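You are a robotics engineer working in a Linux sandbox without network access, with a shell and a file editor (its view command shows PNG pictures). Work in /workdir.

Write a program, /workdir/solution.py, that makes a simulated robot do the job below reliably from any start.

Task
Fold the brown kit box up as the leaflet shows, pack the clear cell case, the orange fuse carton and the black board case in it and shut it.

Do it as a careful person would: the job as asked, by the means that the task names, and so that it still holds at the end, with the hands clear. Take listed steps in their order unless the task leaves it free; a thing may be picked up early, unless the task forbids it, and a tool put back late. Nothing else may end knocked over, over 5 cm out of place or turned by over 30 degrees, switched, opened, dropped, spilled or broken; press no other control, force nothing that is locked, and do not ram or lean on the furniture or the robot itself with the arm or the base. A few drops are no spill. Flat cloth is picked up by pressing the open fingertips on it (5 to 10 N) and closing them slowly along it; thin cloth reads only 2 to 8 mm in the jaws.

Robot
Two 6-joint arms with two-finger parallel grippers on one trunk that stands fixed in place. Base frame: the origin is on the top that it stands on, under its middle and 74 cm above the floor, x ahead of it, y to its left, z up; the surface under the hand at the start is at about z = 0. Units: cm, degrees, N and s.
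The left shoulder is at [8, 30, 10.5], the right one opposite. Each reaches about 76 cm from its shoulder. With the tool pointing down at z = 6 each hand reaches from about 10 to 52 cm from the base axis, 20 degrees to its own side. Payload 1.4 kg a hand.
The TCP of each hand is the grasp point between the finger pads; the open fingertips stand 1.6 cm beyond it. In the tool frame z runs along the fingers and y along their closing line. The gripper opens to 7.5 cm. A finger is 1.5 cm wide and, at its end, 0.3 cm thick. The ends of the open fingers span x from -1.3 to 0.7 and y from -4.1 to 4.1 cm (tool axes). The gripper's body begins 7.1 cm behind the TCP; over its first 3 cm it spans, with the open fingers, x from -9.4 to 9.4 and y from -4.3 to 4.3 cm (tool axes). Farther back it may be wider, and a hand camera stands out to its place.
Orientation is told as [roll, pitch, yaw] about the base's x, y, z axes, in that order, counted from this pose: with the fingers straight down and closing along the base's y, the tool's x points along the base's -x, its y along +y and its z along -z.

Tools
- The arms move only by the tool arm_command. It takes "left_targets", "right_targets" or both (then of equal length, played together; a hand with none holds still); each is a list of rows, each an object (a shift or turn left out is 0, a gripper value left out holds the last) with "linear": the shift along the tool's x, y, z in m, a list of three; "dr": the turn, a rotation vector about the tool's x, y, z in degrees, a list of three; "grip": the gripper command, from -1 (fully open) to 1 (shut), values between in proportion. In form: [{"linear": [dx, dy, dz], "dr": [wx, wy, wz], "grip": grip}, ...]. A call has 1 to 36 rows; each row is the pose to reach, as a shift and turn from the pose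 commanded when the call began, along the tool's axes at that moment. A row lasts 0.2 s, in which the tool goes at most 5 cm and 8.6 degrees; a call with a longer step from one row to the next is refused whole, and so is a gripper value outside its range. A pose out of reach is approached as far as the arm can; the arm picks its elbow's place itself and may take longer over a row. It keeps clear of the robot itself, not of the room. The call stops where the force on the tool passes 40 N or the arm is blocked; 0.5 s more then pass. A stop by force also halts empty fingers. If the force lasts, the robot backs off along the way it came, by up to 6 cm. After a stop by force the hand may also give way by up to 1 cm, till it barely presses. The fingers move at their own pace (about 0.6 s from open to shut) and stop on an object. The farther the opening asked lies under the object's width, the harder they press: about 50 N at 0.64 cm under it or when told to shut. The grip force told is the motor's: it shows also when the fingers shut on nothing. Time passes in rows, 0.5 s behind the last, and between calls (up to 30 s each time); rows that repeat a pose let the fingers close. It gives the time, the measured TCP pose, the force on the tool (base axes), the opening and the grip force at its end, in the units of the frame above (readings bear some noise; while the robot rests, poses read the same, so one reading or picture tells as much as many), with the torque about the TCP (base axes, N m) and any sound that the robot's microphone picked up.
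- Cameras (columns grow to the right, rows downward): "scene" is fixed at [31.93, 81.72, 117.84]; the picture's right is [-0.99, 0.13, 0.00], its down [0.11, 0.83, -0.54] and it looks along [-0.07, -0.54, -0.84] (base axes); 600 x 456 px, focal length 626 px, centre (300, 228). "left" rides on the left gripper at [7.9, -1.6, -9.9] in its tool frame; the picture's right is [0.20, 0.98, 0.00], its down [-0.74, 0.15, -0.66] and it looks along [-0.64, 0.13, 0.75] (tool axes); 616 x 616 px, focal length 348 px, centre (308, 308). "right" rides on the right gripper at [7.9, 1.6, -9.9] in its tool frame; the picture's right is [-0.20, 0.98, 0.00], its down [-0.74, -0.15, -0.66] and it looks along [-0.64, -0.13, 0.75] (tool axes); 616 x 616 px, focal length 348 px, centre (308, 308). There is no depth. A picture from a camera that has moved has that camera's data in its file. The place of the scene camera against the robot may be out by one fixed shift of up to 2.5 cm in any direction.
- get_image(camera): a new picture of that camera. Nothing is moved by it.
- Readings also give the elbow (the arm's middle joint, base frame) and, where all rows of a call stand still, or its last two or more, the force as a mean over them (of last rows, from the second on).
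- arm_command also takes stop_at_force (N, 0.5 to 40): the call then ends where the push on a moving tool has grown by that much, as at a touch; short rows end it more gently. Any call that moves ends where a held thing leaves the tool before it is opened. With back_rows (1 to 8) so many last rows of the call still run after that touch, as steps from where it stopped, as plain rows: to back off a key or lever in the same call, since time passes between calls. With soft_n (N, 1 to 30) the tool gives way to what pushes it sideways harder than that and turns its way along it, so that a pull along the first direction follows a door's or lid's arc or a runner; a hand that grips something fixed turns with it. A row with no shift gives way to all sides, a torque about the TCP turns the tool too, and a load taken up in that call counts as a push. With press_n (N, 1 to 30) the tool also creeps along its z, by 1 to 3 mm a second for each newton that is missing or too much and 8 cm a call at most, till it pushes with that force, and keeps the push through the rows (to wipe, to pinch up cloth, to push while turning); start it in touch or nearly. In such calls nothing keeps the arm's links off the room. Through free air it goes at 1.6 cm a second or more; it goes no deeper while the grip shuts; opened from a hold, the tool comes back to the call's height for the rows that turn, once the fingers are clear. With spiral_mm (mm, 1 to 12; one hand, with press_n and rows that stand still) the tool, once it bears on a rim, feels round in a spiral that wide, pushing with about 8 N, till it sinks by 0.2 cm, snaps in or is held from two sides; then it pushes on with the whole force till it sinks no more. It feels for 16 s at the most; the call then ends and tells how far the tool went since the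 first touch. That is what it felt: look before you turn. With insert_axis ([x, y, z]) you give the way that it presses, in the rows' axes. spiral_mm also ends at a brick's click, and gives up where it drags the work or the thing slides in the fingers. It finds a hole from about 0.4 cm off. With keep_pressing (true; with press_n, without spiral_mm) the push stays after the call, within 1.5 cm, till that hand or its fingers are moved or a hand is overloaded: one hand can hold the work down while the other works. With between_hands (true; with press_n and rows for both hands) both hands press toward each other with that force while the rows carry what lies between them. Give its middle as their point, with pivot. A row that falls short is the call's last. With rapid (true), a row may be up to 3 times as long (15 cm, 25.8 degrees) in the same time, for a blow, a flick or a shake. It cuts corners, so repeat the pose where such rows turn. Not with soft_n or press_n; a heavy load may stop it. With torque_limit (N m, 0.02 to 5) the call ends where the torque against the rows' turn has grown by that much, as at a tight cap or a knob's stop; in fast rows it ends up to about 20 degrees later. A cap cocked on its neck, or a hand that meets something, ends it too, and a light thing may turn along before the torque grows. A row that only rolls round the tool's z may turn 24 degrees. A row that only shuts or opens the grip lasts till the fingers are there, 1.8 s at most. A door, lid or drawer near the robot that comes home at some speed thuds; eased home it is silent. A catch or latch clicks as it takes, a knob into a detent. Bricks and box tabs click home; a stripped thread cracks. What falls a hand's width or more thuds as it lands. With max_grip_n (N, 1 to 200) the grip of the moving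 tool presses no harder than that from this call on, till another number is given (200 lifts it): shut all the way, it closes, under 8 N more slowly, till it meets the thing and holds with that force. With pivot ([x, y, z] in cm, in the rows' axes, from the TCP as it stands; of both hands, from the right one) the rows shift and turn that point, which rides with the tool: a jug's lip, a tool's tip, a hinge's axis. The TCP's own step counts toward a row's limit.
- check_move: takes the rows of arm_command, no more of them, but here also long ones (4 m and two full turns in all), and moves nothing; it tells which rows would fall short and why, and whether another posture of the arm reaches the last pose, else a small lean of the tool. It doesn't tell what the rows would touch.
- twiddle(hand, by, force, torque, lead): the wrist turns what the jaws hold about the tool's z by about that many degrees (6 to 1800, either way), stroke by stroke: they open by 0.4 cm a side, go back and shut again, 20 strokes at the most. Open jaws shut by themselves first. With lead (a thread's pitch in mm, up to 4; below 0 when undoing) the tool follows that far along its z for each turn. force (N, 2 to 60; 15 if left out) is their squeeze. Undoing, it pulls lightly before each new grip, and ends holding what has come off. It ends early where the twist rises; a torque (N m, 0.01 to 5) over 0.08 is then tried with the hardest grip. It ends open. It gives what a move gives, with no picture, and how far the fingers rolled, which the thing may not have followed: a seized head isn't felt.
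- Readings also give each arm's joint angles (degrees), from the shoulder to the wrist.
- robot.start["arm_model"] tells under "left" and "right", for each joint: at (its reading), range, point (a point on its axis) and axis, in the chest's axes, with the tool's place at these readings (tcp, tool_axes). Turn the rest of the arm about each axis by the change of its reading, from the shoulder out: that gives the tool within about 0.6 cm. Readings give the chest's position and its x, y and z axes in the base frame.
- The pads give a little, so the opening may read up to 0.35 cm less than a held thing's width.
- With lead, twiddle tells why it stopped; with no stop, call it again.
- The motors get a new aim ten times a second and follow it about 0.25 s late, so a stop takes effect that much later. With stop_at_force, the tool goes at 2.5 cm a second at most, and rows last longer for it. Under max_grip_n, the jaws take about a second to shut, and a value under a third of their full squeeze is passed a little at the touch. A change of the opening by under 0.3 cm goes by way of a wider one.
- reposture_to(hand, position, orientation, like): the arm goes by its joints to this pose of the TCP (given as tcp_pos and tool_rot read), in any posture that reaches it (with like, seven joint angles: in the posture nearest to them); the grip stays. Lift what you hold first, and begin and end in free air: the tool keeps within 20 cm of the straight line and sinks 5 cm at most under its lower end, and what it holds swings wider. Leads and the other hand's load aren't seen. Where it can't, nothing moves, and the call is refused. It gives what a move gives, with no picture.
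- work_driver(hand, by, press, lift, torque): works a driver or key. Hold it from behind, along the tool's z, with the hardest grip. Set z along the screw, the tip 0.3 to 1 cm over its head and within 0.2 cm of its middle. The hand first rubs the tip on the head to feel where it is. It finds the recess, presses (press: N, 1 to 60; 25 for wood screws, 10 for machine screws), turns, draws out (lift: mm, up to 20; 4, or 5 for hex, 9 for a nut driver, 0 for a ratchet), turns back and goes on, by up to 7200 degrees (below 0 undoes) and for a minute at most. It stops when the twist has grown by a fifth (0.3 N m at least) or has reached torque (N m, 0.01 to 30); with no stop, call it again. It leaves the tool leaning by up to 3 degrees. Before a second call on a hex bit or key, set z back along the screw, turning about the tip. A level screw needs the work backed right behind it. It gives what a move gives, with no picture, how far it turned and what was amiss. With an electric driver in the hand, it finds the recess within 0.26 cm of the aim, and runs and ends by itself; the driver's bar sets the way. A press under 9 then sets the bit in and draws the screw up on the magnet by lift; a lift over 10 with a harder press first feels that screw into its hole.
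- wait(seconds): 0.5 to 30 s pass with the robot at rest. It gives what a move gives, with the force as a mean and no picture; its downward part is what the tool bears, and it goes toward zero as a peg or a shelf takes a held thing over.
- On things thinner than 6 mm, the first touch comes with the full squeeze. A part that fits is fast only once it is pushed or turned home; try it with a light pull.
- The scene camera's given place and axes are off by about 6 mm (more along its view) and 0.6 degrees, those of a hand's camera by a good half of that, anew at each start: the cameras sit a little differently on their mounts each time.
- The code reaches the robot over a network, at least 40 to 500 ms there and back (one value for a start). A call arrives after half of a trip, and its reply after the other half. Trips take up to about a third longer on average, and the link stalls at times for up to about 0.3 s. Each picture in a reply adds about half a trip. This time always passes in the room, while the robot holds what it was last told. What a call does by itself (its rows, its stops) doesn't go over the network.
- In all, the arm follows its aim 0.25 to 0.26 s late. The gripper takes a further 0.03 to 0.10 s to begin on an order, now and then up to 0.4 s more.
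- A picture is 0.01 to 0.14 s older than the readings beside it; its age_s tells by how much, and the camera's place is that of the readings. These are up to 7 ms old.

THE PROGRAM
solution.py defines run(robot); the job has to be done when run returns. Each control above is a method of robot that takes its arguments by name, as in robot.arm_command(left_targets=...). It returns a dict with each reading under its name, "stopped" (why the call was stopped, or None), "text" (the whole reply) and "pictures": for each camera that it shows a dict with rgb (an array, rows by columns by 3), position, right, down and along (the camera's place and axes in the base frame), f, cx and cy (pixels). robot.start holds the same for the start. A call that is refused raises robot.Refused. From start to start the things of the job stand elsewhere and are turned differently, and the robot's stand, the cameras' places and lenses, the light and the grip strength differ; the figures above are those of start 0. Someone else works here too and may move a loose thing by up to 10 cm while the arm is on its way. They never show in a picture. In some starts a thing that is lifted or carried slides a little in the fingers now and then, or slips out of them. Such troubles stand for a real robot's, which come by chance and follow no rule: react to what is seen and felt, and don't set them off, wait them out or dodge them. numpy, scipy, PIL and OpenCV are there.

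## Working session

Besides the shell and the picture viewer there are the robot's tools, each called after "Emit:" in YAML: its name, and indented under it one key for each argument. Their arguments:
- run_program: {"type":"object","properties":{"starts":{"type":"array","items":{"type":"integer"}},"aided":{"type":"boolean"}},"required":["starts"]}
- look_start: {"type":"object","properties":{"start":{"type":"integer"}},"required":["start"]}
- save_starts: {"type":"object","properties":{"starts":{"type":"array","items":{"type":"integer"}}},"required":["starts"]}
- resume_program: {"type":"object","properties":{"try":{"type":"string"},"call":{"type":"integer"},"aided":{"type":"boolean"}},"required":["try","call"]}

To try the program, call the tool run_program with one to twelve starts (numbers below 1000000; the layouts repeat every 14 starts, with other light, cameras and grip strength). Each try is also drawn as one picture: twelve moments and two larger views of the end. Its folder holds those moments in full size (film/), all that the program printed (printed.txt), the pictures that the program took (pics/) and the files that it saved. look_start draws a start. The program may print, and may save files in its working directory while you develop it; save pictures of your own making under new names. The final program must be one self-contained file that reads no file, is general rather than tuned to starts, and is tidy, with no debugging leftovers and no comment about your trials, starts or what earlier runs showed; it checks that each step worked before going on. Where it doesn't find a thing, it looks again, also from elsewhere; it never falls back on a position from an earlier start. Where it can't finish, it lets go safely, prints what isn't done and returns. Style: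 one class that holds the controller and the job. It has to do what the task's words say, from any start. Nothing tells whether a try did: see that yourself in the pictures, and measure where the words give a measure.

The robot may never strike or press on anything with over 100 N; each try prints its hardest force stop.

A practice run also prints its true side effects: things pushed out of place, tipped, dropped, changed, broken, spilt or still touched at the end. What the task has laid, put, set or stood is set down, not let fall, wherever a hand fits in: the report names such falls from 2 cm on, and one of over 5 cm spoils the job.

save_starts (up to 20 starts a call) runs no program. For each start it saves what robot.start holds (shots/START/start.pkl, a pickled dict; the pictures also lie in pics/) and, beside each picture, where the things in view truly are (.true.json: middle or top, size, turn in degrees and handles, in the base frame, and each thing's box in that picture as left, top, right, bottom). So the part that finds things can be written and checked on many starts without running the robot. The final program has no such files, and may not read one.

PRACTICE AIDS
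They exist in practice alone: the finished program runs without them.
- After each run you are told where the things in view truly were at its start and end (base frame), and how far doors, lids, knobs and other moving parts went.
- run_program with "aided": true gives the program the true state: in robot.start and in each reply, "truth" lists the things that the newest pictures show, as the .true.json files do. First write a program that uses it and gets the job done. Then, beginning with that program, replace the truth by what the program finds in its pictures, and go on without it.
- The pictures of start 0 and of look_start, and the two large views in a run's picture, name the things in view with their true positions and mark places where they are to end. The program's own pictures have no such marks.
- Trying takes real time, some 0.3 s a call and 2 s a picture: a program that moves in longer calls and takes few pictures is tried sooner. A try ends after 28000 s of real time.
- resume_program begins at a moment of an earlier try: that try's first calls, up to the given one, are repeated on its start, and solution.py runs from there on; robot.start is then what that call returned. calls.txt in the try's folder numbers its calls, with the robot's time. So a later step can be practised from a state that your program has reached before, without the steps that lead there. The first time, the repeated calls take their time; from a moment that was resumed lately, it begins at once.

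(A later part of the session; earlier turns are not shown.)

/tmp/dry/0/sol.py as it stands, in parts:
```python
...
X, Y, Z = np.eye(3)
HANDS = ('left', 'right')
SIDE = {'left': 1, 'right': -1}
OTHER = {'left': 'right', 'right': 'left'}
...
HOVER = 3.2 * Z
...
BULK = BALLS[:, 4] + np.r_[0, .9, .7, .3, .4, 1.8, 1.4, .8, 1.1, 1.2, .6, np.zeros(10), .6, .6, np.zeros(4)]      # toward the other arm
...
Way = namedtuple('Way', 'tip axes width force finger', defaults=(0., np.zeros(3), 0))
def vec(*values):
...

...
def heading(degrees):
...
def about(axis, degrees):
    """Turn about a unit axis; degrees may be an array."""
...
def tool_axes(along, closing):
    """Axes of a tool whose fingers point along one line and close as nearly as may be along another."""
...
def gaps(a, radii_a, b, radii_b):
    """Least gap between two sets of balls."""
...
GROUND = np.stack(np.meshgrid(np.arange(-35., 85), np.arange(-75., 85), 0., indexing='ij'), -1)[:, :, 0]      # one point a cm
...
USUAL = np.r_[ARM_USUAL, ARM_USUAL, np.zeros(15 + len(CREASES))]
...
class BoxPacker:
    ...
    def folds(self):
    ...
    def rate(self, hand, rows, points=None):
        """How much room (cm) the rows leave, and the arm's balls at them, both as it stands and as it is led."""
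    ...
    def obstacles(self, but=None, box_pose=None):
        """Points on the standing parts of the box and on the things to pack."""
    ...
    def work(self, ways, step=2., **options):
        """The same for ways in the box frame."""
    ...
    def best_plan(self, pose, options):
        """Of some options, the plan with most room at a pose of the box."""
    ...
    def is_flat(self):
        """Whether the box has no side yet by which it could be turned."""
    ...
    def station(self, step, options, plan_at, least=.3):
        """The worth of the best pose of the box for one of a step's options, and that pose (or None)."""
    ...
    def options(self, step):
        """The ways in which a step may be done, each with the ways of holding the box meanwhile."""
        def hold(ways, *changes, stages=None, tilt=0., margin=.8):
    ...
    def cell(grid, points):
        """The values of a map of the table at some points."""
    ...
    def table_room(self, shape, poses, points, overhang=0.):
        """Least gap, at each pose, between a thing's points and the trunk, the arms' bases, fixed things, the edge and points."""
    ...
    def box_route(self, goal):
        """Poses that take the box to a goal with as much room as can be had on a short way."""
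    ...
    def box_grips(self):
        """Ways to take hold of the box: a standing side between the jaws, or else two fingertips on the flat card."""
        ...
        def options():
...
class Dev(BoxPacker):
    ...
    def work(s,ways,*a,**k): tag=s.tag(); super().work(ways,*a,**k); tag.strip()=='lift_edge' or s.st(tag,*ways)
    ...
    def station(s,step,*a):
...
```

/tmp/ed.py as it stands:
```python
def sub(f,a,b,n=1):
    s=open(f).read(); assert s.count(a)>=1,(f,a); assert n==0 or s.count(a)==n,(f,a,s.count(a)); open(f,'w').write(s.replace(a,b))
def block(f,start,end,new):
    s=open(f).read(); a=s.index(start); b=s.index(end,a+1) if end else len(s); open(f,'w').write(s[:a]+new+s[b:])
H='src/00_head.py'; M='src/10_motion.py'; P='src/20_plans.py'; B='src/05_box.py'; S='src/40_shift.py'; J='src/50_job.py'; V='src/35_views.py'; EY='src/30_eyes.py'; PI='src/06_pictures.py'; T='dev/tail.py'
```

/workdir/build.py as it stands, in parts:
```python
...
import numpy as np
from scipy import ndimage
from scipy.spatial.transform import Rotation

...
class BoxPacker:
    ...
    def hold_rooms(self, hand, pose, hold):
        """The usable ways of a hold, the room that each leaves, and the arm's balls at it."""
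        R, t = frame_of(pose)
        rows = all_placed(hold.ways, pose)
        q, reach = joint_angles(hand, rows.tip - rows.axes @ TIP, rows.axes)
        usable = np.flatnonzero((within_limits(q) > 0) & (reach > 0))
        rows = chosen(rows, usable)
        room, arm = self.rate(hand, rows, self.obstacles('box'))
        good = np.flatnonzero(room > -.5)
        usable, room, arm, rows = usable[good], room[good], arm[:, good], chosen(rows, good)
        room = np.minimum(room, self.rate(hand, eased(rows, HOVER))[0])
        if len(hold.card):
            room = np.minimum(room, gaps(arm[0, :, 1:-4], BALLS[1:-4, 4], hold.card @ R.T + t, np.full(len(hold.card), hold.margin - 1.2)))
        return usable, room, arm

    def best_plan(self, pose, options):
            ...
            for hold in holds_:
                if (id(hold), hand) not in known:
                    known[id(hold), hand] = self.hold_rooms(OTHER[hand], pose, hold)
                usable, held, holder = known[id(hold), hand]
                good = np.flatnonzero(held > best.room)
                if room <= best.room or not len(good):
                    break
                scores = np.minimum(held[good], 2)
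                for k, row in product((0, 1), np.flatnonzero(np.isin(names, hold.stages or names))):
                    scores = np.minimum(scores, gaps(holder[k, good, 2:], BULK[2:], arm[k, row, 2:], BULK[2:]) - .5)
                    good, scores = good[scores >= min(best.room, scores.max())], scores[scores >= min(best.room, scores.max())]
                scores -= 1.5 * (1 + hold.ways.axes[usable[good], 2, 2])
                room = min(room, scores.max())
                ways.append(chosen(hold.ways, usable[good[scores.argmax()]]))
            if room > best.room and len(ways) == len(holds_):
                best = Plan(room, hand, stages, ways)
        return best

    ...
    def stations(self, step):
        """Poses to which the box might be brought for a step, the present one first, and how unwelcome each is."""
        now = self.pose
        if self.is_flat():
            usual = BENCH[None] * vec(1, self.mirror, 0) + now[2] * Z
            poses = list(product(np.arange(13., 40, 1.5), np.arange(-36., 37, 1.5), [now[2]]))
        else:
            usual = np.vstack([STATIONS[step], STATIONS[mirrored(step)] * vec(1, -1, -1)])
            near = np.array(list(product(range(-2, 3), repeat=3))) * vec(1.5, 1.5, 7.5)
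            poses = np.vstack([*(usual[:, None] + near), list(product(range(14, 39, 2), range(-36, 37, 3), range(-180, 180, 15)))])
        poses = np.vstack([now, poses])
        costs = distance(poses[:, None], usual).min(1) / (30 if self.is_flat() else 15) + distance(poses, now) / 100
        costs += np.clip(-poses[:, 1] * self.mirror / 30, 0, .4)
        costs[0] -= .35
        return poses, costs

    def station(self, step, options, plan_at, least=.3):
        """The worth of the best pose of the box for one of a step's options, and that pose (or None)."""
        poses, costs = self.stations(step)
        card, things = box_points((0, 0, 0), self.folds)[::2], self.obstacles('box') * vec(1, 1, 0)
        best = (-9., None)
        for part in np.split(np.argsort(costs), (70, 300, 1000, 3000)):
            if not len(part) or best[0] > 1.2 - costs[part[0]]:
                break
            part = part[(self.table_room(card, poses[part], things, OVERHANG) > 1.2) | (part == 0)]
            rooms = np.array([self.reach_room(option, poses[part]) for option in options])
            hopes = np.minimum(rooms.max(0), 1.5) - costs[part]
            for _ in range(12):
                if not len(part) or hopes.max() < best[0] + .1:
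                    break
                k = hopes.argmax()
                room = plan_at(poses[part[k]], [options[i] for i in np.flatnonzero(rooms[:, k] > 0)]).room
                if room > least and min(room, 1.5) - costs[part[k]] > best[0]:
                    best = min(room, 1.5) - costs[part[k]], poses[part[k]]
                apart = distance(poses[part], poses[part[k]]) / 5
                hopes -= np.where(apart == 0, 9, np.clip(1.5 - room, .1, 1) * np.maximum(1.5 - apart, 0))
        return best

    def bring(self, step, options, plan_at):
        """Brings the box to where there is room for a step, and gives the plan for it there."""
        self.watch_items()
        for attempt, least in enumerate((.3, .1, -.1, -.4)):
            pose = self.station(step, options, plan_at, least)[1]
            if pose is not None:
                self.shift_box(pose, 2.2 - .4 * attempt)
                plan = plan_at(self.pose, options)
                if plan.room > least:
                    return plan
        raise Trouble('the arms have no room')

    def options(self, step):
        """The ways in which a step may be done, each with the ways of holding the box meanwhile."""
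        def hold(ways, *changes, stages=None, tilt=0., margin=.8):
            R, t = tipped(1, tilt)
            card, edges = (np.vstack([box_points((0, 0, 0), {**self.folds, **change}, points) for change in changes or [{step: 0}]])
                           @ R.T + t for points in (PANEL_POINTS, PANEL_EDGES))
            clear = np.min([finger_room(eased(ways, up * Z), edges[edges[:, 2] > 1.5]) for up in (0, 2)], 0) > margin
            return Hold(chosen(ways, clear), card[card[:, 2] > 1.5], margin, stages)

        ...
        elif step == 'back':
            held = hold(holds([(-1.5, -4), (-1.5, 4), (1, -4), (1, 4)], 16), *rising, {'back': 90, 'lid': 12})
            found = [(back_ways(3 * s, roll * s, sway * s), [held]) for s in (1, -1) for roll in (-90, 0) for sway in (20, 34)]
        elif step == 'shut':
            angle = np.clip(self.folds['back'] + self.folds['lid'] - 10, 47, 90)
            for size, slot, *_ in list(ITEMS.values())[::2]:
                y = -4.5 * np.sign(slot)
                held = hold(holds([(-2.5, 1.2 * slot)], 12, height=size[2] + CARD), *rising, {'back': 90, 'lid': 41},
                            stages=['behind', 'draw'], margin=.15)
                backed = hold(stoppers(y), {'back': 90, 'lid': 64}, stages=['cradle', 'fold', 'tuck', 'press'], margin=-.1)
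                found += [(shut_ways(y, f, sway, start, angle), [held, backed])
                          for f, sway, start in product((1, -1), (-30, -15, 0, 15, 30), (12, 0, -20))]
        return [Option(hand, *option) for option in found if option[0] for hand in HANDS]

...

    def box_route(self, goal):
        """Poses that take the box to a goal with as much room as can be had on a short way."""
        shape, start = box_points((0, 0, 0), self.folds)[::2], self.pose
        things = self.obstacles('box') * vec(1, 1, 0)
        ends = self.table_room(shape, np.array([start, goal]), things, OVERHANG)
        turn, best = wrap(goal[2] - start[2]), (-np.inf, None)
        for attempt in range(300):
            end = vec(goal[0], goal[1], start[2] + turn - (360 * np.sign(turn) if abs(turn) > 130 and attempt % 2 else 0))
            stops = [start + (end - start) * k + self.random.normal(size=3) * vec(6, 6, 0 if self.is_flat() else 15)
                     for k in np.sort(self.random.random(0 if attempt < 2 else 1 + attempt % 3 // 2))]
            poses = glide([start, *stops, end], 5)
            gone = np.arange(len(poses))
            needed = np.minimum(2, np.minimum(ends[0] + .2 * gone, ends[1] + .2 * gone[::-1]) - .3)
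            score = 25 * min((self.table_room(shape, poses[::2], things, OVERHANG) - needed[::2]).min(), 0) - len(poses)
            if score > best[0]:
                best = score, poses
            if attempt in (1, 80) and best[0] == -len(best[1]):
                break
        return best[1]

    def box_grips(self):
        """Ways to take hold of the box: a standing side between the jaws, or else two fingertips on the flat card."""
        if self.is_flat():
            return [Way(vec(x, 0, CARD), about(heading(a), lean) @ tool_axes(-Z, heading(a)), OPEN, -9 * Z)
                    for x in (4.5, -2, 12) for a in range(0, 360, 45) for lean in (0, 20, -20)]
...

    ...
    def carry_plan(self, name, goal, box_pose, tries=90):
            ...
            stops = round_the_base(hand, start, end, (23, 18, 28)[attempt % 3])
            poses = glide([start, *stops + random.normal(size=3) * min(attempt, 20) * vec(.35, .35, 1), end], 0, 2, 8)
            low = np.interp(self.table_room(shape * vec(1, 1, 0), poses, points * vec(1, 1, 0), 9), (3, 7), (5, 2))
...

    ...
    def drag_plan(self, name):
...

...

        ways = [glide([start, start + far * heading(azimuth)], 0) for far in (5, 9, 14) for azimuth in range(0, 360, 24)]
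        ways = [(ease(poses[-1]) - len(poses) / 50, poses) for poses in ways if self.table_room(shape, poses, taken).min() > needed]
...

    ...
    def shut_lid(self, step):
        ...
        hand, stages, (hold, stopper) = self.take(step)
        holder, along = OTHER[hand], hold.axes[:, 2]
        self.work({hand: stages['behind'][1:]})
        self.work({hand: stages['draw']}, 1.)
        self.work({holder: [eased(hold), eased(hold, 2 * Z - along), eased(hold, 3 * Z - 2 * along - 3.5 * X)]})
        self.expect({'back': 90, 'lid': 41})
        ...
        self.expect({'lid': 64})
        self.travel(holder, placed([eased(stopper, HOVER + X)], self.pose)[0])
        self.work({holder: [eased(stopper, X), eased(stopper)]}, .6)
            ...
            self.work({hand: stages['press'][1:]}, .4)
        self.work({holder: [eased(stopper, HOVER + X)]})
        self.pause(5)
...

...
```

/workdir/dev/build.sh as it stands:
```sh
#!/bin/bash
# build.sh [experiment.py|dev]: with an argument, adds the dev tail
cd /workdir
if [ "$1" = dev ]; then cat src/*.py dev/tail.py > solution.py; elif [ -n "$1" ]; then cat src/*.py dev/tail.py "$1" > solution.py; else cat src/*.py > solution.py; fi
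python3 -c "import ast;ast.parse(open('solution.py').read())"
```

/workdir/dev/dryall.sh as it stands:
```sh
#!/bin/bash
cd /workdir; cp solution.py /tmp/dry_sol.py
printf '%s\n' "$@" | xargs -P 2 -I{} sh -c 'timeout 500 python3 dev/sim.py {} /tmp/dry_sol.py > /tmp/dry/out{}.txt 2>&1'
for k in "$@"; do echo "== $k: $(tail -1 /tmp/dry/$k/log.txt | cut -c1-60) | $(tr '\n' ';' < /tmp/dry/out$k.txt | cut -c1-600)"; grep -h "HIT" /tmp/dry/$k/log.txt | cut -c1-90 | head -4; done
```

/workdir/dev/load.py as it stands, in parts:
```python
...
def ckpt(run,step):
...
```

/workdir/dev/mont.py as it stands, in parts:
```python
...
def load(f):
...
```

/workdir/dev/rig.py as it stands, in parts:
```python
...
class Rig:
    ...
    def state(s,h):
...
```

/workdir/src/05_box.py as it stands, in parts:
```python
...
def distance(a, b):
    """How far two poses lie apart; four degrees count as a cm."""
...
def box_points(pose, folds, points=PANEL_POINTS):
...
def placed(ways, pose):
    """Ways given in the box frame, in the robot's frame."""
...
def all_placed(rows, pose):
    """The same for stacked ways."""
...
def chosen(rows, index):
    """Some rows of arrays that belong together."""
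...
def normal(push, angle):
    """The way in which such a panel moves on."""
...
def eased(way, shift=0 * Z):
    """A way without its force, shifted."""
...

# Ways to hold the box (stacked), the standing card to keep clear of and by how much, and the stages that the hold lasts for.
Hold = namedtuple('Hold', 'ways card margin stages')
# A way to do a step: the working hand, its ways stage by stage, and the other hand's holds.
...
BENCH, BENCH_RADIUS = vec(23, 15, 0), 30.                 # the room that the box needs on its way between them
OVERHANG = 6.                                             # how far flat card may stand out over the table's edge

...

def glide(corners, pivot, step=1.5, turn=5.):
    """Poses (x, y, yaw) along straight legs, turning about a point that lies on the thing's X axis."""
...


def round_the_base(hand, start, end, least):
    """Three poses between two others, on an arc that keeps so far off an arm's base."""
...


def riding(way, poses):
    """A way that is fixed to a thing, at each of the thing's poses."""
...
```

```bash
cd /workdir; grep -B7 -A2 "HIT right arms" /tmp/dry/0/log.txt | cut -c1-170;  grep -B4 -A1 "HIT right arms" /tmp/dry/2/log.txt | cut -c1-170; grep "PLAN shut" /tmp/dry/[02]/log.txt; grep -B9 -m1 "HIT box" /tmp/dry/2/log.txt | grep -v " see"| cut -c1-140; awk '/STEP 18/{p=1} /STEP 19/{p=0} p' /tmp/dry/3/log.txt | grep -v "  see\|  item\|CAL\|slide [lr] " | cut -c1-120 | head -14
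```

```text
#777 t1309   see right True 59 1 d [-0.1 -0.1  0. ] err [ 0.3 -0.5  0.5] 
#778 t1311   take r [-2.6  6.   3.1] e[-0.1 -0.  -0.5] F[-0.  1.  1.] w0.0 | 
#779 t1313   take r [-5.1  4.5 -2.6] e[-2.6 -1.5 -5.2] F[-0.  1.  1.] w0.0 | 
#782 t1317   see left True 56 4 d [0. 0. 0.] err [ 0.3 -0.5  0.6] 
#783 t1318   take l [16.2 -4.6 14.8] e[-0.2 -0.1 -0.2] F[ 0. -1.  1.] w6.8 | 
#784 t1320   behind l [15.7 -4.7 10.3] e[-0.2 -0.2  0.3] F[ 0. -1.  1.] w6.8 | 
#786 t1326   draw l [-3.8 -3.1 10.5] e[-0.6  1.4 -1.2] F[ 0. -1.  1.] w6.8 | 
#787 t1328     ! ['HIT right arms -2.6'] [0.3, -0.8, 1.0] [-0.7, 0.8, 0.6]
#787 t1328   shut_lid r [-7.3  6.   7.8] e[-0.1  0.   0.7] F[-0.  1.  1.] w0.0 | 
#794 t1346   swing f4 l [-5.6 -2.6  7.8] e[-0.4  1.9 -1.7] F[ 0. -1.  1.] w6.8 | 
#750 t1282   see left True 76 4 d [ 0.  -0.  -0.1] err [ 0.5 -0.3  0.2] 
#751 t1282   take l [17.4  4.4 12.7] e[ 0.2 -0.1 -0.4] F[ 0. -0.  0.] w6.8 | 
#752 t1284   behind l [16.8  4.5  7.8] e[-0.  -0.  -0.3] F[ 0. -0.  0.] w6.8 | 
#754 t1290   draw l [-3.8  5.  10. ] e[-0.7  0.5 -0.7] F[ 0. -0.  0.] w6.8 | 
#755 t1292     ! ['HIT right arms -1.2'] [0.2, -0.3, 0.5] [-0.4, -1.1, -0.4]
#755 t1292   shut_lid r [-6.6 -7.1  7.5] e[ 0.  -0.   0.4] F[-1. -1. -0.] w0.0 | 
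/tmp/dry/0/log.txt:#771 t1295 PLAN shut [22.3  5.3 14.9] 0.9 left [16.4 -4.5 15. ] [-0.3 -0.5 -0.8] 1 hold[-2.5  6.   2.6][ 0.6 -0.  -0.8] hold[ 7.1 -4.4  2. ][-0.3  0.5 -0.8]
/tmp/dry/2/log.txt:#740 t1262 PLAN shut [19.2  3.9 14.9] 0.6 left [17.3  4.5 13.1] [ 0.2 -0.3 -0.9] 1 hold[-2.5 -6.   2.5][ 0.3  0.5 -0.8] hold[6.9 4.6 2. ][-0.4  0.4 -0.8]
#145 t256 CAL right True [-0.1 -0.6 -0.1 -0.1  3.  -2.4] [ 0.3 -0.8 -0.1 -0.1  0.3  0.4 -0.5  0.3 -0.5]
#146 t256   item cell scene 1.34 err [ 0.2 -0.4  0. ]
#146 t256   item fuse scene 1.18 err [ 0.3 -0.3 -3. ]
#146 t256   item board scene 1.87 err [ 0.1 -0.4 -1.7]
#146 t256   station left side 0.08 [22.5  8.  60. ] cpu2.3
#146 t256  slide left [ 0.  -9.3  1.7] [ 0.  0. -1.] 43 [22.5  8.  60. ]
#152 t269   slide l [-0.1 -9.3  2.3] e[-0.1 -0.  -0.4] F[0. 0. 0.] w3.5 | 
#153 t271   slide l [-0.1 -9.3  1.3] e[-0.1 -0.  -0.4] F[0. 0. 0.] w0.0 | 
#155 t274     ! ['HIT box -0.7 at [ 18.7  10.5 -73.2]'] [0.2, -0.3, 0.5] [-0.4, -1.1, -0.4]
#692 t1176 STEP 18 orange fuse carton pack cpu38 pics119
#692 t1176   station pack -0.01 [19.   4.   7.5] cpu5.6
#693 t1176   station pack -0.01 [19.   4.   7.5] cpu5.7
#693 t1176  slide left [0.  9.3 1.7] [ 0.  0. -1.] 15 [19.   4.   7.5]
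#706 t1191   station pack -9.0 None cpu5.9
#706 t1191   station pack -9.0 None cpu5.9
#706 t1191   station pack -9.0 None cpu6.1
#706 t1191 LET GO Trouble('the arms have no room')
#712 t1199   search scene True [19.4  3.8  7.3] err [ 0.2  0.7 -0.3]
#712 t1199   station pack 0.54 [19.4  3.8  7.3] cpu3.3
#713 t1200   station pack 0.54 [19.4  3.8  7.3] cpu3.3
#713 t1200 PLAN pack [19.4  3.8  7.3] 0.3 None
#713 t1200 CARRY orange fuse carton [56.  49.3 90. ] [0. 0. 0.]
#722 t1216     ! ['grasp at [ 2.  -0.   0.6]'] [-0.6, -0.4, 0.3] [-0.7, 0.2, 0.4]
```

```bash
cd /workdir; python3 - <<'E'
exec(open('/tmp/ed.py').read())
sub(B,"""# Ways to hold the box (stacked), the standing card to keep clear of and by how much, and the stages that the hold lasts for.
Hold = namedtuple('Hold', 'ways card margin stages')""","""def hovering(hold):
    return eased(hold, HOVER)


def slipping_out(hold):
    \"\"\"Where a hand that holds the box from inside goes to when the lid is over it.\"\"\"
    return eased(hold, 3 * Z - 2 * hold.axes[..., 2] - 3.5 * X)


def standing_off(stopper):
    return eased(stopper, HOVER + X)


# Ways to hold the box and to leave off (both stacked), the standing card to keep clear of and by how much,
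# and the stages that the hold lasts for if not for all.
Hold = namedtuple('Hold', 'ways exits card margin stages')""")
sub(P,"""        room = np.minimum(room, self.rate(hand, eased(rows, HOVER))[0])
""","""        exit_room, leaving = self.rate(hand, all_placed(chosen(hold.exits, usable), pose))
        room = np.minimum(room, exit_room)
""")
sub(P,"        return usable, room, arm\n","        return usable, room, np.vstack([arm, leaving[:1]])\n")
sub(P,"""        usable, room, arm, rows = usable[good], room[good], arm[:, good], chosen(rows, good)
""","""        usable, room, arm = usable[good], room[good], arm[:, good]
""")
sub(P,"""        rows = chosen(rows, usable)
        room, arm = self.rate(hand, rows, self.obstacles('box'))""","""        room, arm = self.rate(hand, chosen(rows, usable), self.obstacles('box'))""")
sub(P,"""                for k, row in product((0, 1), np.flatnonzero(np.isin(names, hold.stages or names))):
                    scores = np.minimum(scores, gaps(holder[k, good, 2:], BULK[2:], arm[k, row, 2:], BULK[2:]) - .5)
""","""                rows = np.flatnonzero(np.isin(names, hold.stages or names))
                for k, row in [*product((0, 1), rows)] + [(2, rows[-1])] * bool(hold.stages):
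                    scores = np.minimum(scores, gaps(holder[k, good, 2:], BULK[2:], arm[min(k, 1), row, 2:], BULK[2:]) - .5)
""")
sub(P,"stages=None, tilt=0., margin=.8):","stages=None, tilt=0., margin=.8, leave=hovering):")
sub(P,"return Hold(chosen(ways, clear), card","return Hold(chosen(ways, clear), chosen(leave(ways), clear), card")
sub(P,"stages=['behind', 'draw'], margin=.15)","stages=['behind', 'draw'], margin=.15, leave=slipping_out)")
sub(P,"""stages=['cradle', 'fold', 'tuck', 'press'], margin=-.1)""","""
                              stages=['cradle', 'fold', 'tuck', 'press'], margin=-.1, leave=standing_off)""")
sub(P,"{'back': 90, 'lid': 64}, \n","{'back': 90, 'lid': 64},\n")
sub(J,"""        holder, along = OTHER[hand], hold.axes[:, 2]
""","""        holder = OTHER[hand]
""")
sub(J,"[eased(hold), eased(hold, 2 * Z - along), eased(hold, 3 * Z - 2 * along - 3.5 * X)]","[eased(hold), eased(hold, 2 * Z - hold.axes[:, 2]), slipping_out(hold)]")
sub(J,"placed([eased(stopper, HOVER + X)], self.pose)","placed([standing_off(stopper)], self.pose)")
sub(J,"self.work({holder: [eased(stopper, HOVER + X)]})","self.work({holder: [standing_off(stopper)]})")
sub(S,"""            poses = glide([start, *stops, end], 5)
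""","""            if attempt % 5 == 4 and not self.is_flat():
                middle = BENCH * vec(1, self.mirror, 0) + self.random.normal(size=3) * vec(4, 5, 0)
                stops = [middle - 5 * heading(yaw) + yaw * Z for yaw in (start[2], end[2])]
            poses = glide([start, *stops, end], 5)
""")
E
cat > /tmp/p4.py <<'E'
exec(open('/workdir/dev/load.py').read())
g=ckpt(2,5); print(g.pose,g.items); P=g.box_route(vec(22.5,8,60)); sh=box_points((0,0,0),g.folds)[::2]
print(len(P),g.table_room(sh,P,g.obstacles('box')*vec(1,1,0),OVERHANG).round(1)[::2]); print(P[::6])
g=ckpt(0,20); O=g.options('shut')
for p in ((24,-6,60),(19,4,15),(21,6,30),(21,14,-160),(22.3,5.3,15)): print(p,g.best_plan(vec(*p),O)[:2])
E
python3 /tmp/p4.py
```

```text
[  22.18    4.42 -112.51] {'clear cell case': array([32.46, 50.51, 77.  ]), 'orange fuse carton': array([47.97, 34.87, 54.  ]), 'black board case': array([ 46.61,  51.23, 208.5 ])}
56 [1.1 1.1 0.6 0.4 1.4 2.6 3.2 3.9 2.7 2.3 3.  3.5 3.1 2.1 1.6 0.9 0.4 0.4 0.9 0.8 0.4 0.4 1.1 2.1 2.9 4.4 3.5 3.2]
[[  22.18    4.42 -112.51]
 [  23.94   12.58 -112.51]
 [  25.71   20.73 -112.51]
 [  27.75   20.87 -137.18]
 [  28.95   18.62 -166.79]
 [  28.88   16.06 -196.39]
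 [  27.56   13.88 -225.99]
 [  25.33   12.63 -255.6 ]
 [  22.77   12.65 -285.2 ]
 [  22.27    9.29 -300.  ]]
(24, -6, 60) (np.float64(-0.3683120357322716), 'right')
(19, 4, 15) (np.float64(0.8680797117943155), 'left')
(21, 6, 30) (np.float64(-0.08296351942317642), 'left')
(21, 14, -160) (-1.0, None)
(22.3, 5.3, 15) (np.float64(0.9032296470882264), 'left')
```

```bash
cd /workdir; bash dev/build.sh dev; cp -r src /tmp/src_077; bash dev/dryall.sh 4 13
```

```text
== 4: #788 t1341 END cpu58 pics129  | The box is folded, packed and shut.;
#386 t671     ! ['HIT box -2.3 at [ 25.    7.7 134.3]'] [1.0, -0.3, 0.4] [0.0, -0.3, 0.4]
#387 t672     ! ['HIT box -0.6 at [ 25.6   9.7 153.9]'] [1.0, -0.3, 0.4] [0.0, -0.3, 0.4]
#388 t674     ! ['HIT box -1.5 at [ 26.1  11.7 173.5]'] [1.0, -0.3, 0.4] [0.0, -0.3, 0.4]
#389 t675     ! ['HIT box -2.3 at [  26.    13.5 -167.4]'] [1.0, -0.3, 0.4] [0.0, -0.3, 0.
== 13: #795 t1327 END cpu84 pics133  | shut: no hand can move the box;The box is folded, packed and shut.;
#374 t648     ! ['HIT box -1.4 at [18.  -5.4 50.6]'] [0.1, 0.1, 0.3] [0.3, 0.6, -0.6]
#375 t650     ! ['HIT box -3.6 at [ 17.  -10.5  38.3]'] [0.1, 0.1, 0.3] [0.3, 0.6, -0.6]
#376 t652     ! ['HIT box -3.2 at [15.9 -9.2 19.2]'] [0.1, 0.1, 0.3] [0.3, 0.6, -0.6]
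#377 t653     ! ['HIT box -4.3 at [16.5 -7.5 -0.8]'] [0.1, 0.1, 0.3] [0.3, 0.6, -0.6]
```

```bash
cd /workdir; for k in 4 13; do grep -B12 -m1 "HIT box" /tmp/dry/$k/log.txt | grep -v "  see\|  item\|slide [lr] "| cut -c1-140; grep "PLAN\|lies" /tmp/dry/$k/log.txt | cut -c1-60 | sed 's/#[0-9]* t[0-9]* //' | tr '\n' ';'; echo; done;  awk '/STEP 20/{p=1} p' /tmp/dry/13/log.txt | grep -v "  see\|  item\|CAL\|slide [lr] " | cut -c1-120 | head -10
```

```text
#371 t649   down r [-4.  -9.5  6.4] e[-0.  -0.1  0.6] F[-0. -0.  0.] w3.5 | 
#376 t653 SAW front 14/14±0.9 | front=14
#376 t653 STEP 11 front fold_front cpu23 pics67
#377 t654   station front -0.4 [ 20.   -3.5 -60. ] cpu2.9
#377 t654  slide left [ 0.  -9.3  1.7] [-0.3  0.  -0.9] 33 [ 25.    9.1 232.1]
#386 t671     ! ['HIT box -2.3 at [ 25.    7.7 134.3]'] [1.0, -0.3, 0.4] [0.0, -0.3, 0.4]
  lies [40.7 53.3 32.5] truly [np.float64(40.9941496;PLAN left side [ 17.8  24.  -50.9] 1.4 left [ 3.  1;PLAN right side [ 19.1  13.9 149.6] 1.2 left [ -3.;PLAN right back ear [ 22.1  16.  135.6] 1.9 left [;PLAN right front ear [ 17.3  12.1 140.1] 1.9 left ;PLAN left front ear [ 27.6  22.9 100.3] 1.2 left [;PLAN left back ear [27.6 24.5 59.8] 2.0 left [ 7.4;PLAN front crease [20.1  5.2 75.3] 1.9 right [-4. ;PLAN front [ 20.1  -3.4 -60.6] 0.4 left [-13.4  -0;PLAN back crease [ 20.1  -3.4 -60.7] 1.9 right [ 4;PLAN left wing [15.4  8.  19.9] 2.0 left [18.3 13.;PLAN right wing [ 23.   29.8 -49.6] 1.9 right [ 18;PLAN flap [  21.9   15.9 -105.4] 1.8 right [26.9 ;PLAN back [  21.7   14.9 -105.2] 0.9 right [23.6 ;PLAN pack [ 19.1  11.4 -59.6] 1.2 None;  lies [-0.1  5.   0.6] truly [0.1 5.1 1. ] 0.768;PLAN pack [ 19.   11.5 -59.6] 1.0 None;  lies [-0.   0.1  1.6] truly [0.1 0.1 1. ] 0.780;PLAN pack [ 19.   11.5 -59.6] 1.1 None;  lies [-0.3 -5.2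 -0.4] truly [-0.1 -5.1  1. ] -0;PLAN shut [19.1 -0.9 -7.3] 1.0 right [17.3 -4.5 1;
#361 t626   down l [-3.4 -9.5  6.4] e[-0.  -0.1  0.6] F[ 0. -0.  0.] w3.5 | 
#365 t629 SAW front 11/10±0.7 | front=10
#365 t629 STEP 11 front fold_front cpu24 pics67
#366 t629   station front -0.14 [ 20.   -3.5 -60. ] cpu2.2
#366 t629  slide right [ 0.  -9.3  1.7] [ 0.  0. -1.] 31 [ 19.1  -3.9 -50.2]
#374 t648     ! ['HIT box -1.4 at [18.  -5.4 50.6]'] [0.1, 0.1, 0.3] [0.3, 0.6, -0.6]
  lies [ 30.6  51.1 221. ] truly [np.float64(30.5826;PLAN right side [23.6 18.3  9.3] 1.6 right [  3.  -;PLAN left side [22.5  8.  59.5] 1.2 left [-3.  12.;PLAN right back ear [ 22.5  16.1 135.2] 2.0 left [;PLAN right front ear [ 17.3  11.7 140.3] 2.0 left ;PLAN left front ear [ 19.   16.1 127.7] 0.8 left [;PLAN left back ear [ 28.1  17.8 149. ] 2.0 right [;PLAN front crease [20.3  4.9 75.3] 1.7 left [-3.3 ;PLAN front [ 19.9  -3.4 -59.6] 0.6 left [-13.4  -0;PLAN back crease [ 19.9  -3.3 -59.5] 1.9 right [ 4;PLAN left wing [16.9 10.5 15.3] 2.0 left [18.8 13.;PLAN right wing [ 23.1  29.9 -49.8] 2.0 right [ 19;PLAN flap [  22.1   16.  -104.9] 1.5 right [26.9  ;PLAN back [  24.2    9.3 -105.4] 1.1 right [23.6 ;PLAN pack [ 19.1  11.3 -59.4] 1.4 None;  lies [-0.3  5.   1. ] truly [-0.1  5.   1. ] 0.;PLAN pack [ 19.2  11.3 -59.5] 1.0 None;  lies [ 0.3  0.  -0.5] truly [0. 0. 1.] 0.942845;PLAN pack [ 19.2  11.3 -59.5] 1.2 None;  lies [-0.2 -5.3 -0.5] truly [-0.1 -5.2  1. ] -0;PLAN shut [19.   4.3 14.7] 0.4 left [16.4 -4.5 15;
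#724 t1207 STEP 20 shut shut_lid cpu44 pics124
#724 t1207   station shut 0.27 [19.  4. 15.] cpu12.2
#724 t1207  slide left [0.  9.3 1.7] [ 0.  0. -1.] 3 [ 16.1  12.3 -50. ]
#734 t1219  slide left [0.  9.3 1.7] [ 0.  0. -1.] 15 [19.  4. 15.]
#747 t1233 PLAN shut [19.   4.3 14.7] 0.4 left [16.4 -4.5 15. ] [-0.3 -0.5 -0.8] 1 hold[-2.5  6.   2.6][ 0.6 -0.  -0.8] 
#752 t1242   take r [-2.6  6.   3.1] e[-0.1 -0.  -0.5] F[ 0.  1. -1.] w0.0 | 
#753 t1244   take r [-4.8  5.  -2.1] e[-2.3 -1.  -4.7] F[ 0.  1. -1.] w0.0 | 
#757 t1250   take l [16.4 -4.9 14.8] e[ 0.  -0.4 -0.2] F[0. 0. 0.] w6.8 | 
#758 t1251   behind l [15.7 -4.7 10.3] e[-0.2 -0.2  0.3] F[0. 0. 0.] w6.8 | 
#760 t1257   draw l [-3.7 -3.2 10.6] e[-0.5  1.3 -1.1] F[0. 0. 0.] w6.8 | 
```

```bash
cd /workdir; grep -n "GROUND =\|def pick" -A4 src/06_pictures.py | head -20; grep -B6 "no hand can move" /tmp/dry/13/log.txt | cut -c1-130; cat > /tmp/p5.py <<'E'
exec(open('/workdir/dev/load.py').read())
g=ckpt(0,17); g.state[:60]=USUAL[:60]; g.blocks=[]
xs,ys=np.arange(2,50,3.),np.arange(0,62,4.); out=np.full((len(xs),len(ys)),9.)
P=np.array(list(product(xs,ys)))
for yaw in range(0,180,22):
    poses=np.c_[P,0*P[:,0]+yaw]
    r=np.max([g.rate(h,riding(Way(vec(0,0,1.7),about(Y,lean)@tool_axes(-Z,c*Y),3.5),poses))[0] for h in HANDS for c in (1,-1) for lean in (0,20,-20,35,-35)],0)
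    out=np.minimum(out,r.reshape(out.shape))
print('  ',ys.astype(int))
for x,o in zip(xs,out): print(int(x),np.clip(o,-9,9).round().astype(int))
E
python3 /tmp/p5.py
```

```text
9:GROUND = np.stack(np.meshgrid(np.arange(-35., 85), np.arange(-75., 85), 0., indexing='ij'), -1)[:, :, 0]      # one point a cm
10-
11-# A camera's place; origin and axes (right, down, along) are in the base frame, and lens is (f, cx, cy).
12-Eye = namedtuple('Eye', 'origin axes lens')
13-# A picture: its camera, that arm's joint angles and opening, the camera's told place (on the tool, for a hand),
--
31:def pick(image, pixels):
32-    """The values of an image at pixels; 0 outside of it."""
33-    column, row = np.moveaxis(np.floor(pixels + .5).astype(int), -1, 0)
34-    inside = (column >= 0) & (column < image.shape[1]) & (row >= 0) & (row < image.shape[0])
35-    return image[row * inside, column * inside] * inside
#777 t1292   press l [-5.  -3.   3.8] e[-0.3  1.5 -1.3] F[0. 0. 0.] w3.6 r [ 6.8 -4.3  2.3] e[-0.   0.2  0.2] F[ 0.  1. -1.] w0.0 
#778 t1294   press l [-5.6 -1.   1.5] e[-0.2  3.5 -3. ] F[0. 0. 0.] w4.4 | 
#779 t1295   shut_lid r [ 8.  -4.7  5. ] e[ 0.1 -0.3 -0.3] F[ 0.  1. -1.] w0.0 | 
#787 t1314   see left True 221 19 d [0.4 0.1 0. ] err [ 0.3  0.1 -0.2] {'back': 92, 'lid': 78, 'flap': 75}
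#788 t1315 SAW back 92/86±0.7 lid 78/93±0.9 flap 75/88±6.2 | back=86 lid=93 flap=88
#788 t1315   station shut -0.12 [ 20.5  -4.  -30. ] cpu22.9
#788 t1315 LET GO Trouble('no hand can move the box')
   [ 0  4  8 12 16 20 24 28 32 36 40 44 48 52 56 60]
2 [-7 -4 -1 -1 -1 -3 -4 -5 -5 -4 -3  0  3  5  5  6]
5 [-4 -3 -1  0 -1 -4 -5 -5 -5 -5 -5 -1  3  4  5  6]
8 [-2 -1  1  1  0 -4 -5 -5 -5 -5 -4 -1  3  5  5  5]
11 [ 1  2  3  3  0 -2 -3 -4 -4 -3 -2  1  3  5  5  5]
14 [ 4  4  5  5  2  0 -1 -2 -2 -1  0  2  4  5  5  5]
17 [5 5 5 5 4 3 1 0 0 1 2 4 4 5 5 5]
20 [5 5 5 5 4 4 2 2 2 2 3 4 5 5 5 5]
23 [5 5 5 5 5 4 4 3 3 4 4 5 5 5 5 5]
26 [5 5 5 5 5 5 4 4 4 4 5 5 5 5 5 5]
29 [5 5 5 5 5 5 5 5 5 5 5 5 5 5 5 5]
32 [5 5 5 5 5 5 5 5 5 5 5 5 5 5 5 5]
35 [5 5 5 5 5 5 5 5 5 5 5 5 5 5 5 5]
38 [5 5 5 5 5 5 5 5 5 5 5 5 5 5 5 5]
41 [5 5 5 5 5 5 5 5 5 5 5 5 5 5 5 5]
44 [5 5 5 5 5 5 5 5 5 5 5 5 5 5 5 3]
47 [5 5 5 5 5 5 5 5 5 5 5 5 5 5 4 1]
```

```bash
cd /workdir; python3 - <<'E'
exec(open('/tmp/ed.py').read())
block(S,"    def box_route(self, goal):","    def box_grips(self):",'''    def box_routes(self):
        """A grid of poses round the box's own, the toil of sliding it to each, and the pose before each on that way."""
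        shape, things = box_points((0, 0, 0), self.folds), self.obstacles('box') * vec(1, 1, 0)
        maps = [self.table_room(point[None], GROUND.reshape(-1, 3), things, OVERHANG).reshape(GROUND.shape[:2]) + 9 for point in (0 * Z, Z)]
        parts = shape[shape[:, 2] <= .8][::2], shape[shape[:, 2] > .8][::2]
        handles = np.array([9.3 * SIDE[hand] * Y for hand in HANDS if self.folds[hand + ' side'] >= 55])
        spans = [np.arange(np.floor(min(low - now, 0) / 1.5), max(high - now, 0) / 1.5 + 1) * 1.5
                 for now, low, high in zip(self.pose, (11, -39), (41, 39))]
        grid = self.pose + np.stack(np.meshgrid(np.arange(0, 1 if self.is_flat() else 360, 7.5), *spans, indexing='ij'), -1)[..., [1, 2, 0]]
        room = np.zeros(grid.shape[:3])
        for layer, poses in zip(room, grid):
            def least(field, points):
                return self.cell(field, points @ about(Z, poses[0, 0, 2]).T + poses[..., None, :]).min(-1, initial=99) - 9
            layer[:] = np.min([least(field, points) for field, points in zip(maps, parts)], 0)
            layer[:] = np.minimum(layer, np.max([least(maps[1], handle[None]) - 5 for handle in handles], 0) if len(handles) else 9)
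        toil, index = (1 + np.maximum(2.5 - room, 0) ** 2 / 2 + 30 * np.maximum(-room, 0)).ravel(), np.arange(room.size).reshape(room.shape)
        graph = 0
        for step in list(product((0, 1, -1), repeat=3))[1:9 if self.is_flat() else None]:
            ends = np.roll(index, step, (0, 1, 2)).ravel()
            near = np.abs(grid.reshape(-1, 3)[ends] - grid.reshape(-1, 3))[:, :2].max(1) < 2
            weights = 1.5 * np.linalg.norm(step) * (toil + toil[ends]) / 2
            graph = graph + sparse.csr_matrix((weights[near], (index.ravel()[near], ends[near])), (room.size,) * 2)
        grid = grid.reshape(-1, 3)
        return grid, *sparse.csgraph.dijkstra(graph, indices=distance(grid, self.pose).argmin(), return_predecessors=True)

    def box_route(self, goal):
        """Poses that take the box to a goal with as much room as can be had on a short way."""
        grid, _, before = self.box_routes()
        nodes = [distance(grid, goal).argmin()]
        while before[nodes[-1]] >= 0:
            nodes.append(before[nodes[-1]])
        poses = np.vstack([grid[nodes[::-1]], goal])
        poses[:, 2] = np.unwrap(poses[:, 2], period=360)
        poses[1:-1] = (poses[:-2] + poses[1:-1] + poses[2:]) / 3
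        return glide(poses)

''')
block(B,"def glide(corners, pivot, step=1.5, turn=5.):","def round_the_base(",'''def glide(corners, step=1.5, turn=5.):
    """Evenly spaced poses (x, y, yaw) along straight legs."""
    corners = np.array(corners)
    gone = np.r_[0, np.cumsum(np.linalg.norm(np.diff(corners, axis=0) / (step, step, turn), axis=1))]
    return np.array([np.interp(np.linspace(0, gone[-1], 2 + int(gone[-1])), gone, column) for column in corners.T]).T


''')
sub(S,"vec(.35, .35, 1), end], 0, 2, 8)","vec(.35, .35, 1), end], 2, 8)")
sub(S,"glide([start, start + far * heading(azimuth)], 0)","glide([start, start + far * heading(azimuth)])")
sub(H,"from scipy import ndimage\n","from scipy import ndimage, sparse\nfrom scipy.spatial import KDTree\n")
sub(P,"""        costs = distance(poses[:, None], usual).min(1) / (30 if self.is_flat() else 15) + distance(poses, now) / 100
""","""        grid, toil, _ = self.box_routes()
        costs = toil[KDTree(grid % (999, 999, 360), boxsize=(999, 999, 360)).query(poses % (999, 999, 360))[1]] / 200
        costs += distance(poses[:, None], usual).min(1) / (30 if self.is_flat() else 15)
""")
sub(P,"enumerate((.3, .1, -.1, -.4))","enumerate((0, -.15, -.3, -.5))")
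sub(P,"plan_at, least=.3):","plan_at, least=0.):")
sub(P,"if plan.room > least:","if plan.room > least - .1:")
E
cat > /tmp/p4.py <<'E'
exec(open('/workdir/dev/load.py').read())
for k,n,goal in ((2,5,(22.5,8,60)),(4,11,(20,-3.5,-60)),(13,11,(20,-3.5,-60)),(0,15,(22,16,-105)),(0,4,(22,25,-11)),(9,14,(23,-30,50))):
    g=ckpt(k,n); t=time.time(); grid,toil,_=g.box_routes(); t=time.time()-t; goal=vec(*goal); P=g.box_route(goal); sh=box_points((0,0,0),g.folds)[::2]
    print(k,g.pose,len(P),'cpu',round(t,2),'toil',toil[distance(grid,goal).argmin()].round(),g.table_room(sh,P,g.obstacles('box')*vec(1,1,0),OVERHANG).round(1)[::3]); print(P[::8].round().astype(int).tolist())
    print(g.station('front',g.options('front'),g.best_plan) if n==11 else '')
E
python3 /tmp/p4.py
```

```text
2 [  22.18    4.42 -112.51] 44 cpu 0.57 toil 67.0 [1.1 1.3 1.4 1.3 2.  2.2 3.2 2.7 4.2 2.3 3.  2.9 4.4 3.5 3. ]
[[22, 4, -113], [18, 10, -80], [13, 17, -55], [13, 18, -16], [17, 17, 20], [22, 11, 50]]

4 [20.09  5.19 75.29] 58 cpu 0.37 toil 74.0 [3.5 4.4 3.7 2.3 3.5 4.6 3.8 3.9 4.2 3.9 3.1 3.5 3.2 2.7 2.8 2.7 2.3 2.8 3.6 1.4]
[[20, 5, 75], [20, 12, 108], [22, 17, 143], [25, 20, 178], [28, 20, 216], [26, 14, 248], [23, 5, 271], [20, -2, 300]]
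(np.float64(-0.1589309605457912), array([22.,  0., 90.]))
13 [20.24  4.98 75.3 ] 56 cpu 0.38 toil 70.0 [3.7 3.9 2.8 2.8 4.2 3.9 3.6 3.7 3.4 2.5 3.2 2.1 3.  2.1 2.3 2.7 2.3 3.1 2.6]
[[20, 5, 75], [20, 11, 109], [23, 16, 143], [27, 17, 180], [29, 16, 218], [26, 10, 247], [23, 2, 272]]
(np.float64(0.06696002670518936), array([21.5,  5. , 90. ]))
0 [ 22.88  29.7  -49.93] 16 cpu 0.38 toil 20.0 [1.  2.6 2.7 2.7 3.1 3. ]
[[23, 30, -50], [24, 21, -76]]

0 [ 16.01  14.71 -10.36] 10 cpu 0.04 toil 15.0 [0.4 4.  7.3 5.9]
[[16, 15, -10], [21, 24, -10]]

9 [ 15.36 -10.52 -22.7 ] 27 cpu 0.38 toil 39.0 [2.2 2.8 2.2 2.8 3.4 3.4 2.6 1.4 1.2]
[[15, -11, -23], [17, -12, 12], [20, -18, 43], [23, -27, 52]]
```

```bash
cd /workdir; python3 - <<'E'
exec(open('/tmp/ed.py').read())
sub(H,"from scipy.spatial import KDTree\n","")
sub(P,"toil[KDTree(grid % (999, 999, 360), boxsize=(999, 999, 360)).query(poses % (999, 999, 360))[1]] / 200","toil[node_at(grid, poses)] / 200")
block(S,"    def box_routes(self):","    def box_grips(self):",'''    def grid_room(self, grid):
        """The room that the box, and a hand on one of its sides, have at each pose of a grid."""
        shape, things = box_points((0, 0, 0), self.folds), self.obstacles('box') * vec(1, 1, 0)
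        low, high = (self.table_room(point[None], GROUND.reshape(-1, 3), things, OVERHANG).reshape(GROUND.shape[:2]) for point in (0 * Z, Z))
        handles = [9.3 * SIDE[hand] * Y[None] for hand in HANDS if self.folds[hand + ' side'] >= 55]

        def least(gap, points):
            return np.array([self.cell(gap + 9, points @ about(Z, layer[0, 0, 2]).T + layer[..., None, :]).min(-1, initial=99) - 9
                             for layer in grid])

        room = np.minimum(least(low, shape[shape[:, 2] <= .8][::2]), least(high, shape[shape[:, 2] > .8][::2]))
        return np.minimum(room, np.max([least(high, point) - 5 for point in handles], 0)) if handles else room

    def box_routes(self):
        """A grid of poses round the box's own, the toil of sliding it to each, and the node before each on that way."""
        spans = [np.arange(np.floor(min(low - now, 0) / step), max(high - now, 0) / step + 1) * step
                 for now, step, low, high in zip(self.pose, GRID, (11, -39), (41, 39))]
        grid = self.pose + np.stack(np.meshgrid(np.arange(0, 1 if self.is_flat() else 360, GRID[2]), *spans, indexing='ij'), -1)[..., [1, 2, 0]]
        room, poses = self.grid_room(grid).ravel(), grid.reshape(-1, 3)
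        toil, graph = 1 + np.maximum(2.5 - room, 0) ** 2 / 2 + 30 * np.maximum(-room, 0), 0
        for step in list(product((0, 1, -1), repeat=3))[1:]:
            ends = node_at(grid, poses + step * GRID)
            graph = graph + sparse.csr_matrix((.75 * np.linalg.norm(step) * (toil + toil[ends]), (np.arange(len(ends)), ends)),
                                              (len(ends),) * 2) * (not (self.is_flat() and step[2]))
        graph.eliminate_zeros()
        return grid, *sparse.csgraph.dijkstra(graph, indices=node_at(grid, self.pose), return_predecessors=True)

    def box_route(self, goal):
        """Poses that take the box to a goal with as much room as can be had on a short way."""
        grid, _, before = self.box_routes()
        nodes = [node_at(grid, goal)]
        while before[nodes[-1]] >= 0:
            nodes.append(before[nodes[-1]])
        poses = np.vstack([grid.reshape(-1, 3)[nodes[::-1]], goal])
        poses[:, 2] = np.unwrap(poses[:, 2], period=360)
        poses[1:-1] = (poses[:-2] + poses[1:-1] + poses[2:]) / 3
        return glide(poses)

''')
sub(S,"""        for step in list(product((0, 1, -1), repeat=3))[1:]:
            ends = node_at(grid, poses + step * GRID)
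            graph = graph + sparse.csr_matrix((.75 * np.linalg.norm(step) * (toil + toil[ends]), (np.arange(len(ends)), ends)),
                                              (len(ends),) * 2) * (not (self.is_flat() and step[2]))
        graph.eliminate_zeros()
""","""        for step in product((-1, 0, 1), (-1, 0, 1), (0,) if self.is_flat() else (-1, 0, 1)):
            ends = node_at(grid, poses + step * GRID)
            weights = .75 * np.linalg.norm(step) * (toil + toil[ends])
            graph = graph + sparse.csr_matrix((weights, (np.arange(len(ends)), ends)), (len(ends),) * 2)
""")
sub(B,"def round_the_base(",'''def node_at(grid, poses):
    """The numbers of those poses of a grid (by yaw, x and y) that lie nearest to some others."""
    x, y, yaw = np.round((poses - grid[0, 0, 0]) / GRID).astype(int).T
    return np.ravel_multi_index((yaw, x, y), grid.shape[:3], mode=('wrap', 'clip', 'clip'))


def round_the_base(''')
sub(B,"OVERHANG = 6. ","GRID = vec(1.5, 1.5, 7.5)                                 # the steps in which its poses are searched\nOVERHANG = 6. ")
sub(P,"repeat=3))) * vec(1.5, 1.5, 7.5)","repeat=3))) * GRID")
E
sed -i 's/toil\[distance(grid,goal).argmin()\]/toil[node_at(grid,goal)]/' /tmp/p4.py; python3 /tmp/p4.py; bash dev/build.sh dev; rm -r /tmp/src_077; cp -r src /tmp/src_077; bash dev/dryall.sh 4 11
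```

```text
2 [  22.18    4.42 -112.51] 44 cpu 0.47 toil 67.0 [1.1 1.3 1.4 1.3 2.  2.2 3.2 2.7 4.2 2.3 3.  2.9 4.4 3.5 3. ]
[[22, 4, -113], [18, 10, -80], [13, 17, -55], [13, 18, -16], [17, 17, 20], [22, 11, 50]]

4 [20.09  5.19 75.29] 58 cpu 0.3 toil 74.0 [3.5 4.4 3.7 2.3 3.5 4.6 3.8 3.9 4.2 3.9 3.1 3.5 3.2 2.7 2.8 2.7 2.3 2.8 3.6 1.4]
[[20, 5, 75], [20, 12, 108], [22, 17, 143], [25, 20, 178], [28, 20, 216], [26, 14, 248], [23, 5, 271], [20, -2, 300]]
(np.float64(-0.1589309605457912), array([22.,  0., 90.]))
13 [20.24  4.98 75.3 ] 56 cpu 0.31 toil 70.0 [3.7 3.9 2.8 2.8 4.2 3.9 3.6 3.7 3.4 2.5 3.2 2.1 3.  2.1 2.3 2.7 2.3 3.1 2.6]
[[20, 5, 75], [20, 11, 109], [23, 16, 143], [27, 17, 180], [29, 16, 218], [26, 10, 247], [23, 2, 272]]
(np.float64(0.06696002670518936), array([21.5,  5. , 90. ]))
0 [ 22.88  29.7  -49.93] 16 cpu 0.32 toil 20.0 [1.  2.6 2.7 2.7 3.1 3. ]
[[23, 30, -50], [24, 21, -76]]

0 [ 16.01  14.71 -10.36] 10 cpu 0.04 toil 15.0 [0.4 4.  7.3 5.9]
[[16, 15, -10], [21, 24, -10]]

9 [ 15.36 -10.52 -22.7 ] 27 cpu 0.3 toil 39.0 [2.2 2.8 2.2 2.8 3.4 3.4 2.6 1.4 1.2]
[[15, -11, -23], [17, -12, 12], [20, -18, 43], [23, -27, 52]]

== 4: #815 t1363 END cpu81 pics134  | The box is folded, packed and shut.;
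== 11: #799 t1338 END cpu96 pics137  | The box is folded, packed and shut.;
#480 t835     ! ['HIT right block -1.0'] [-0.7, 0.5, -0.2] [0.1, -1.2, -0.4]
#537 t919     ! ['HIT left block -1.1'] [-0.7, 0.5, -0.2] [0.1, -1.2, -0.4]
#562 t954     ! ['HIT left block -0.9'] [-0.7, 0.5, -0.2] [0.1, -1.2, -0.4]
```

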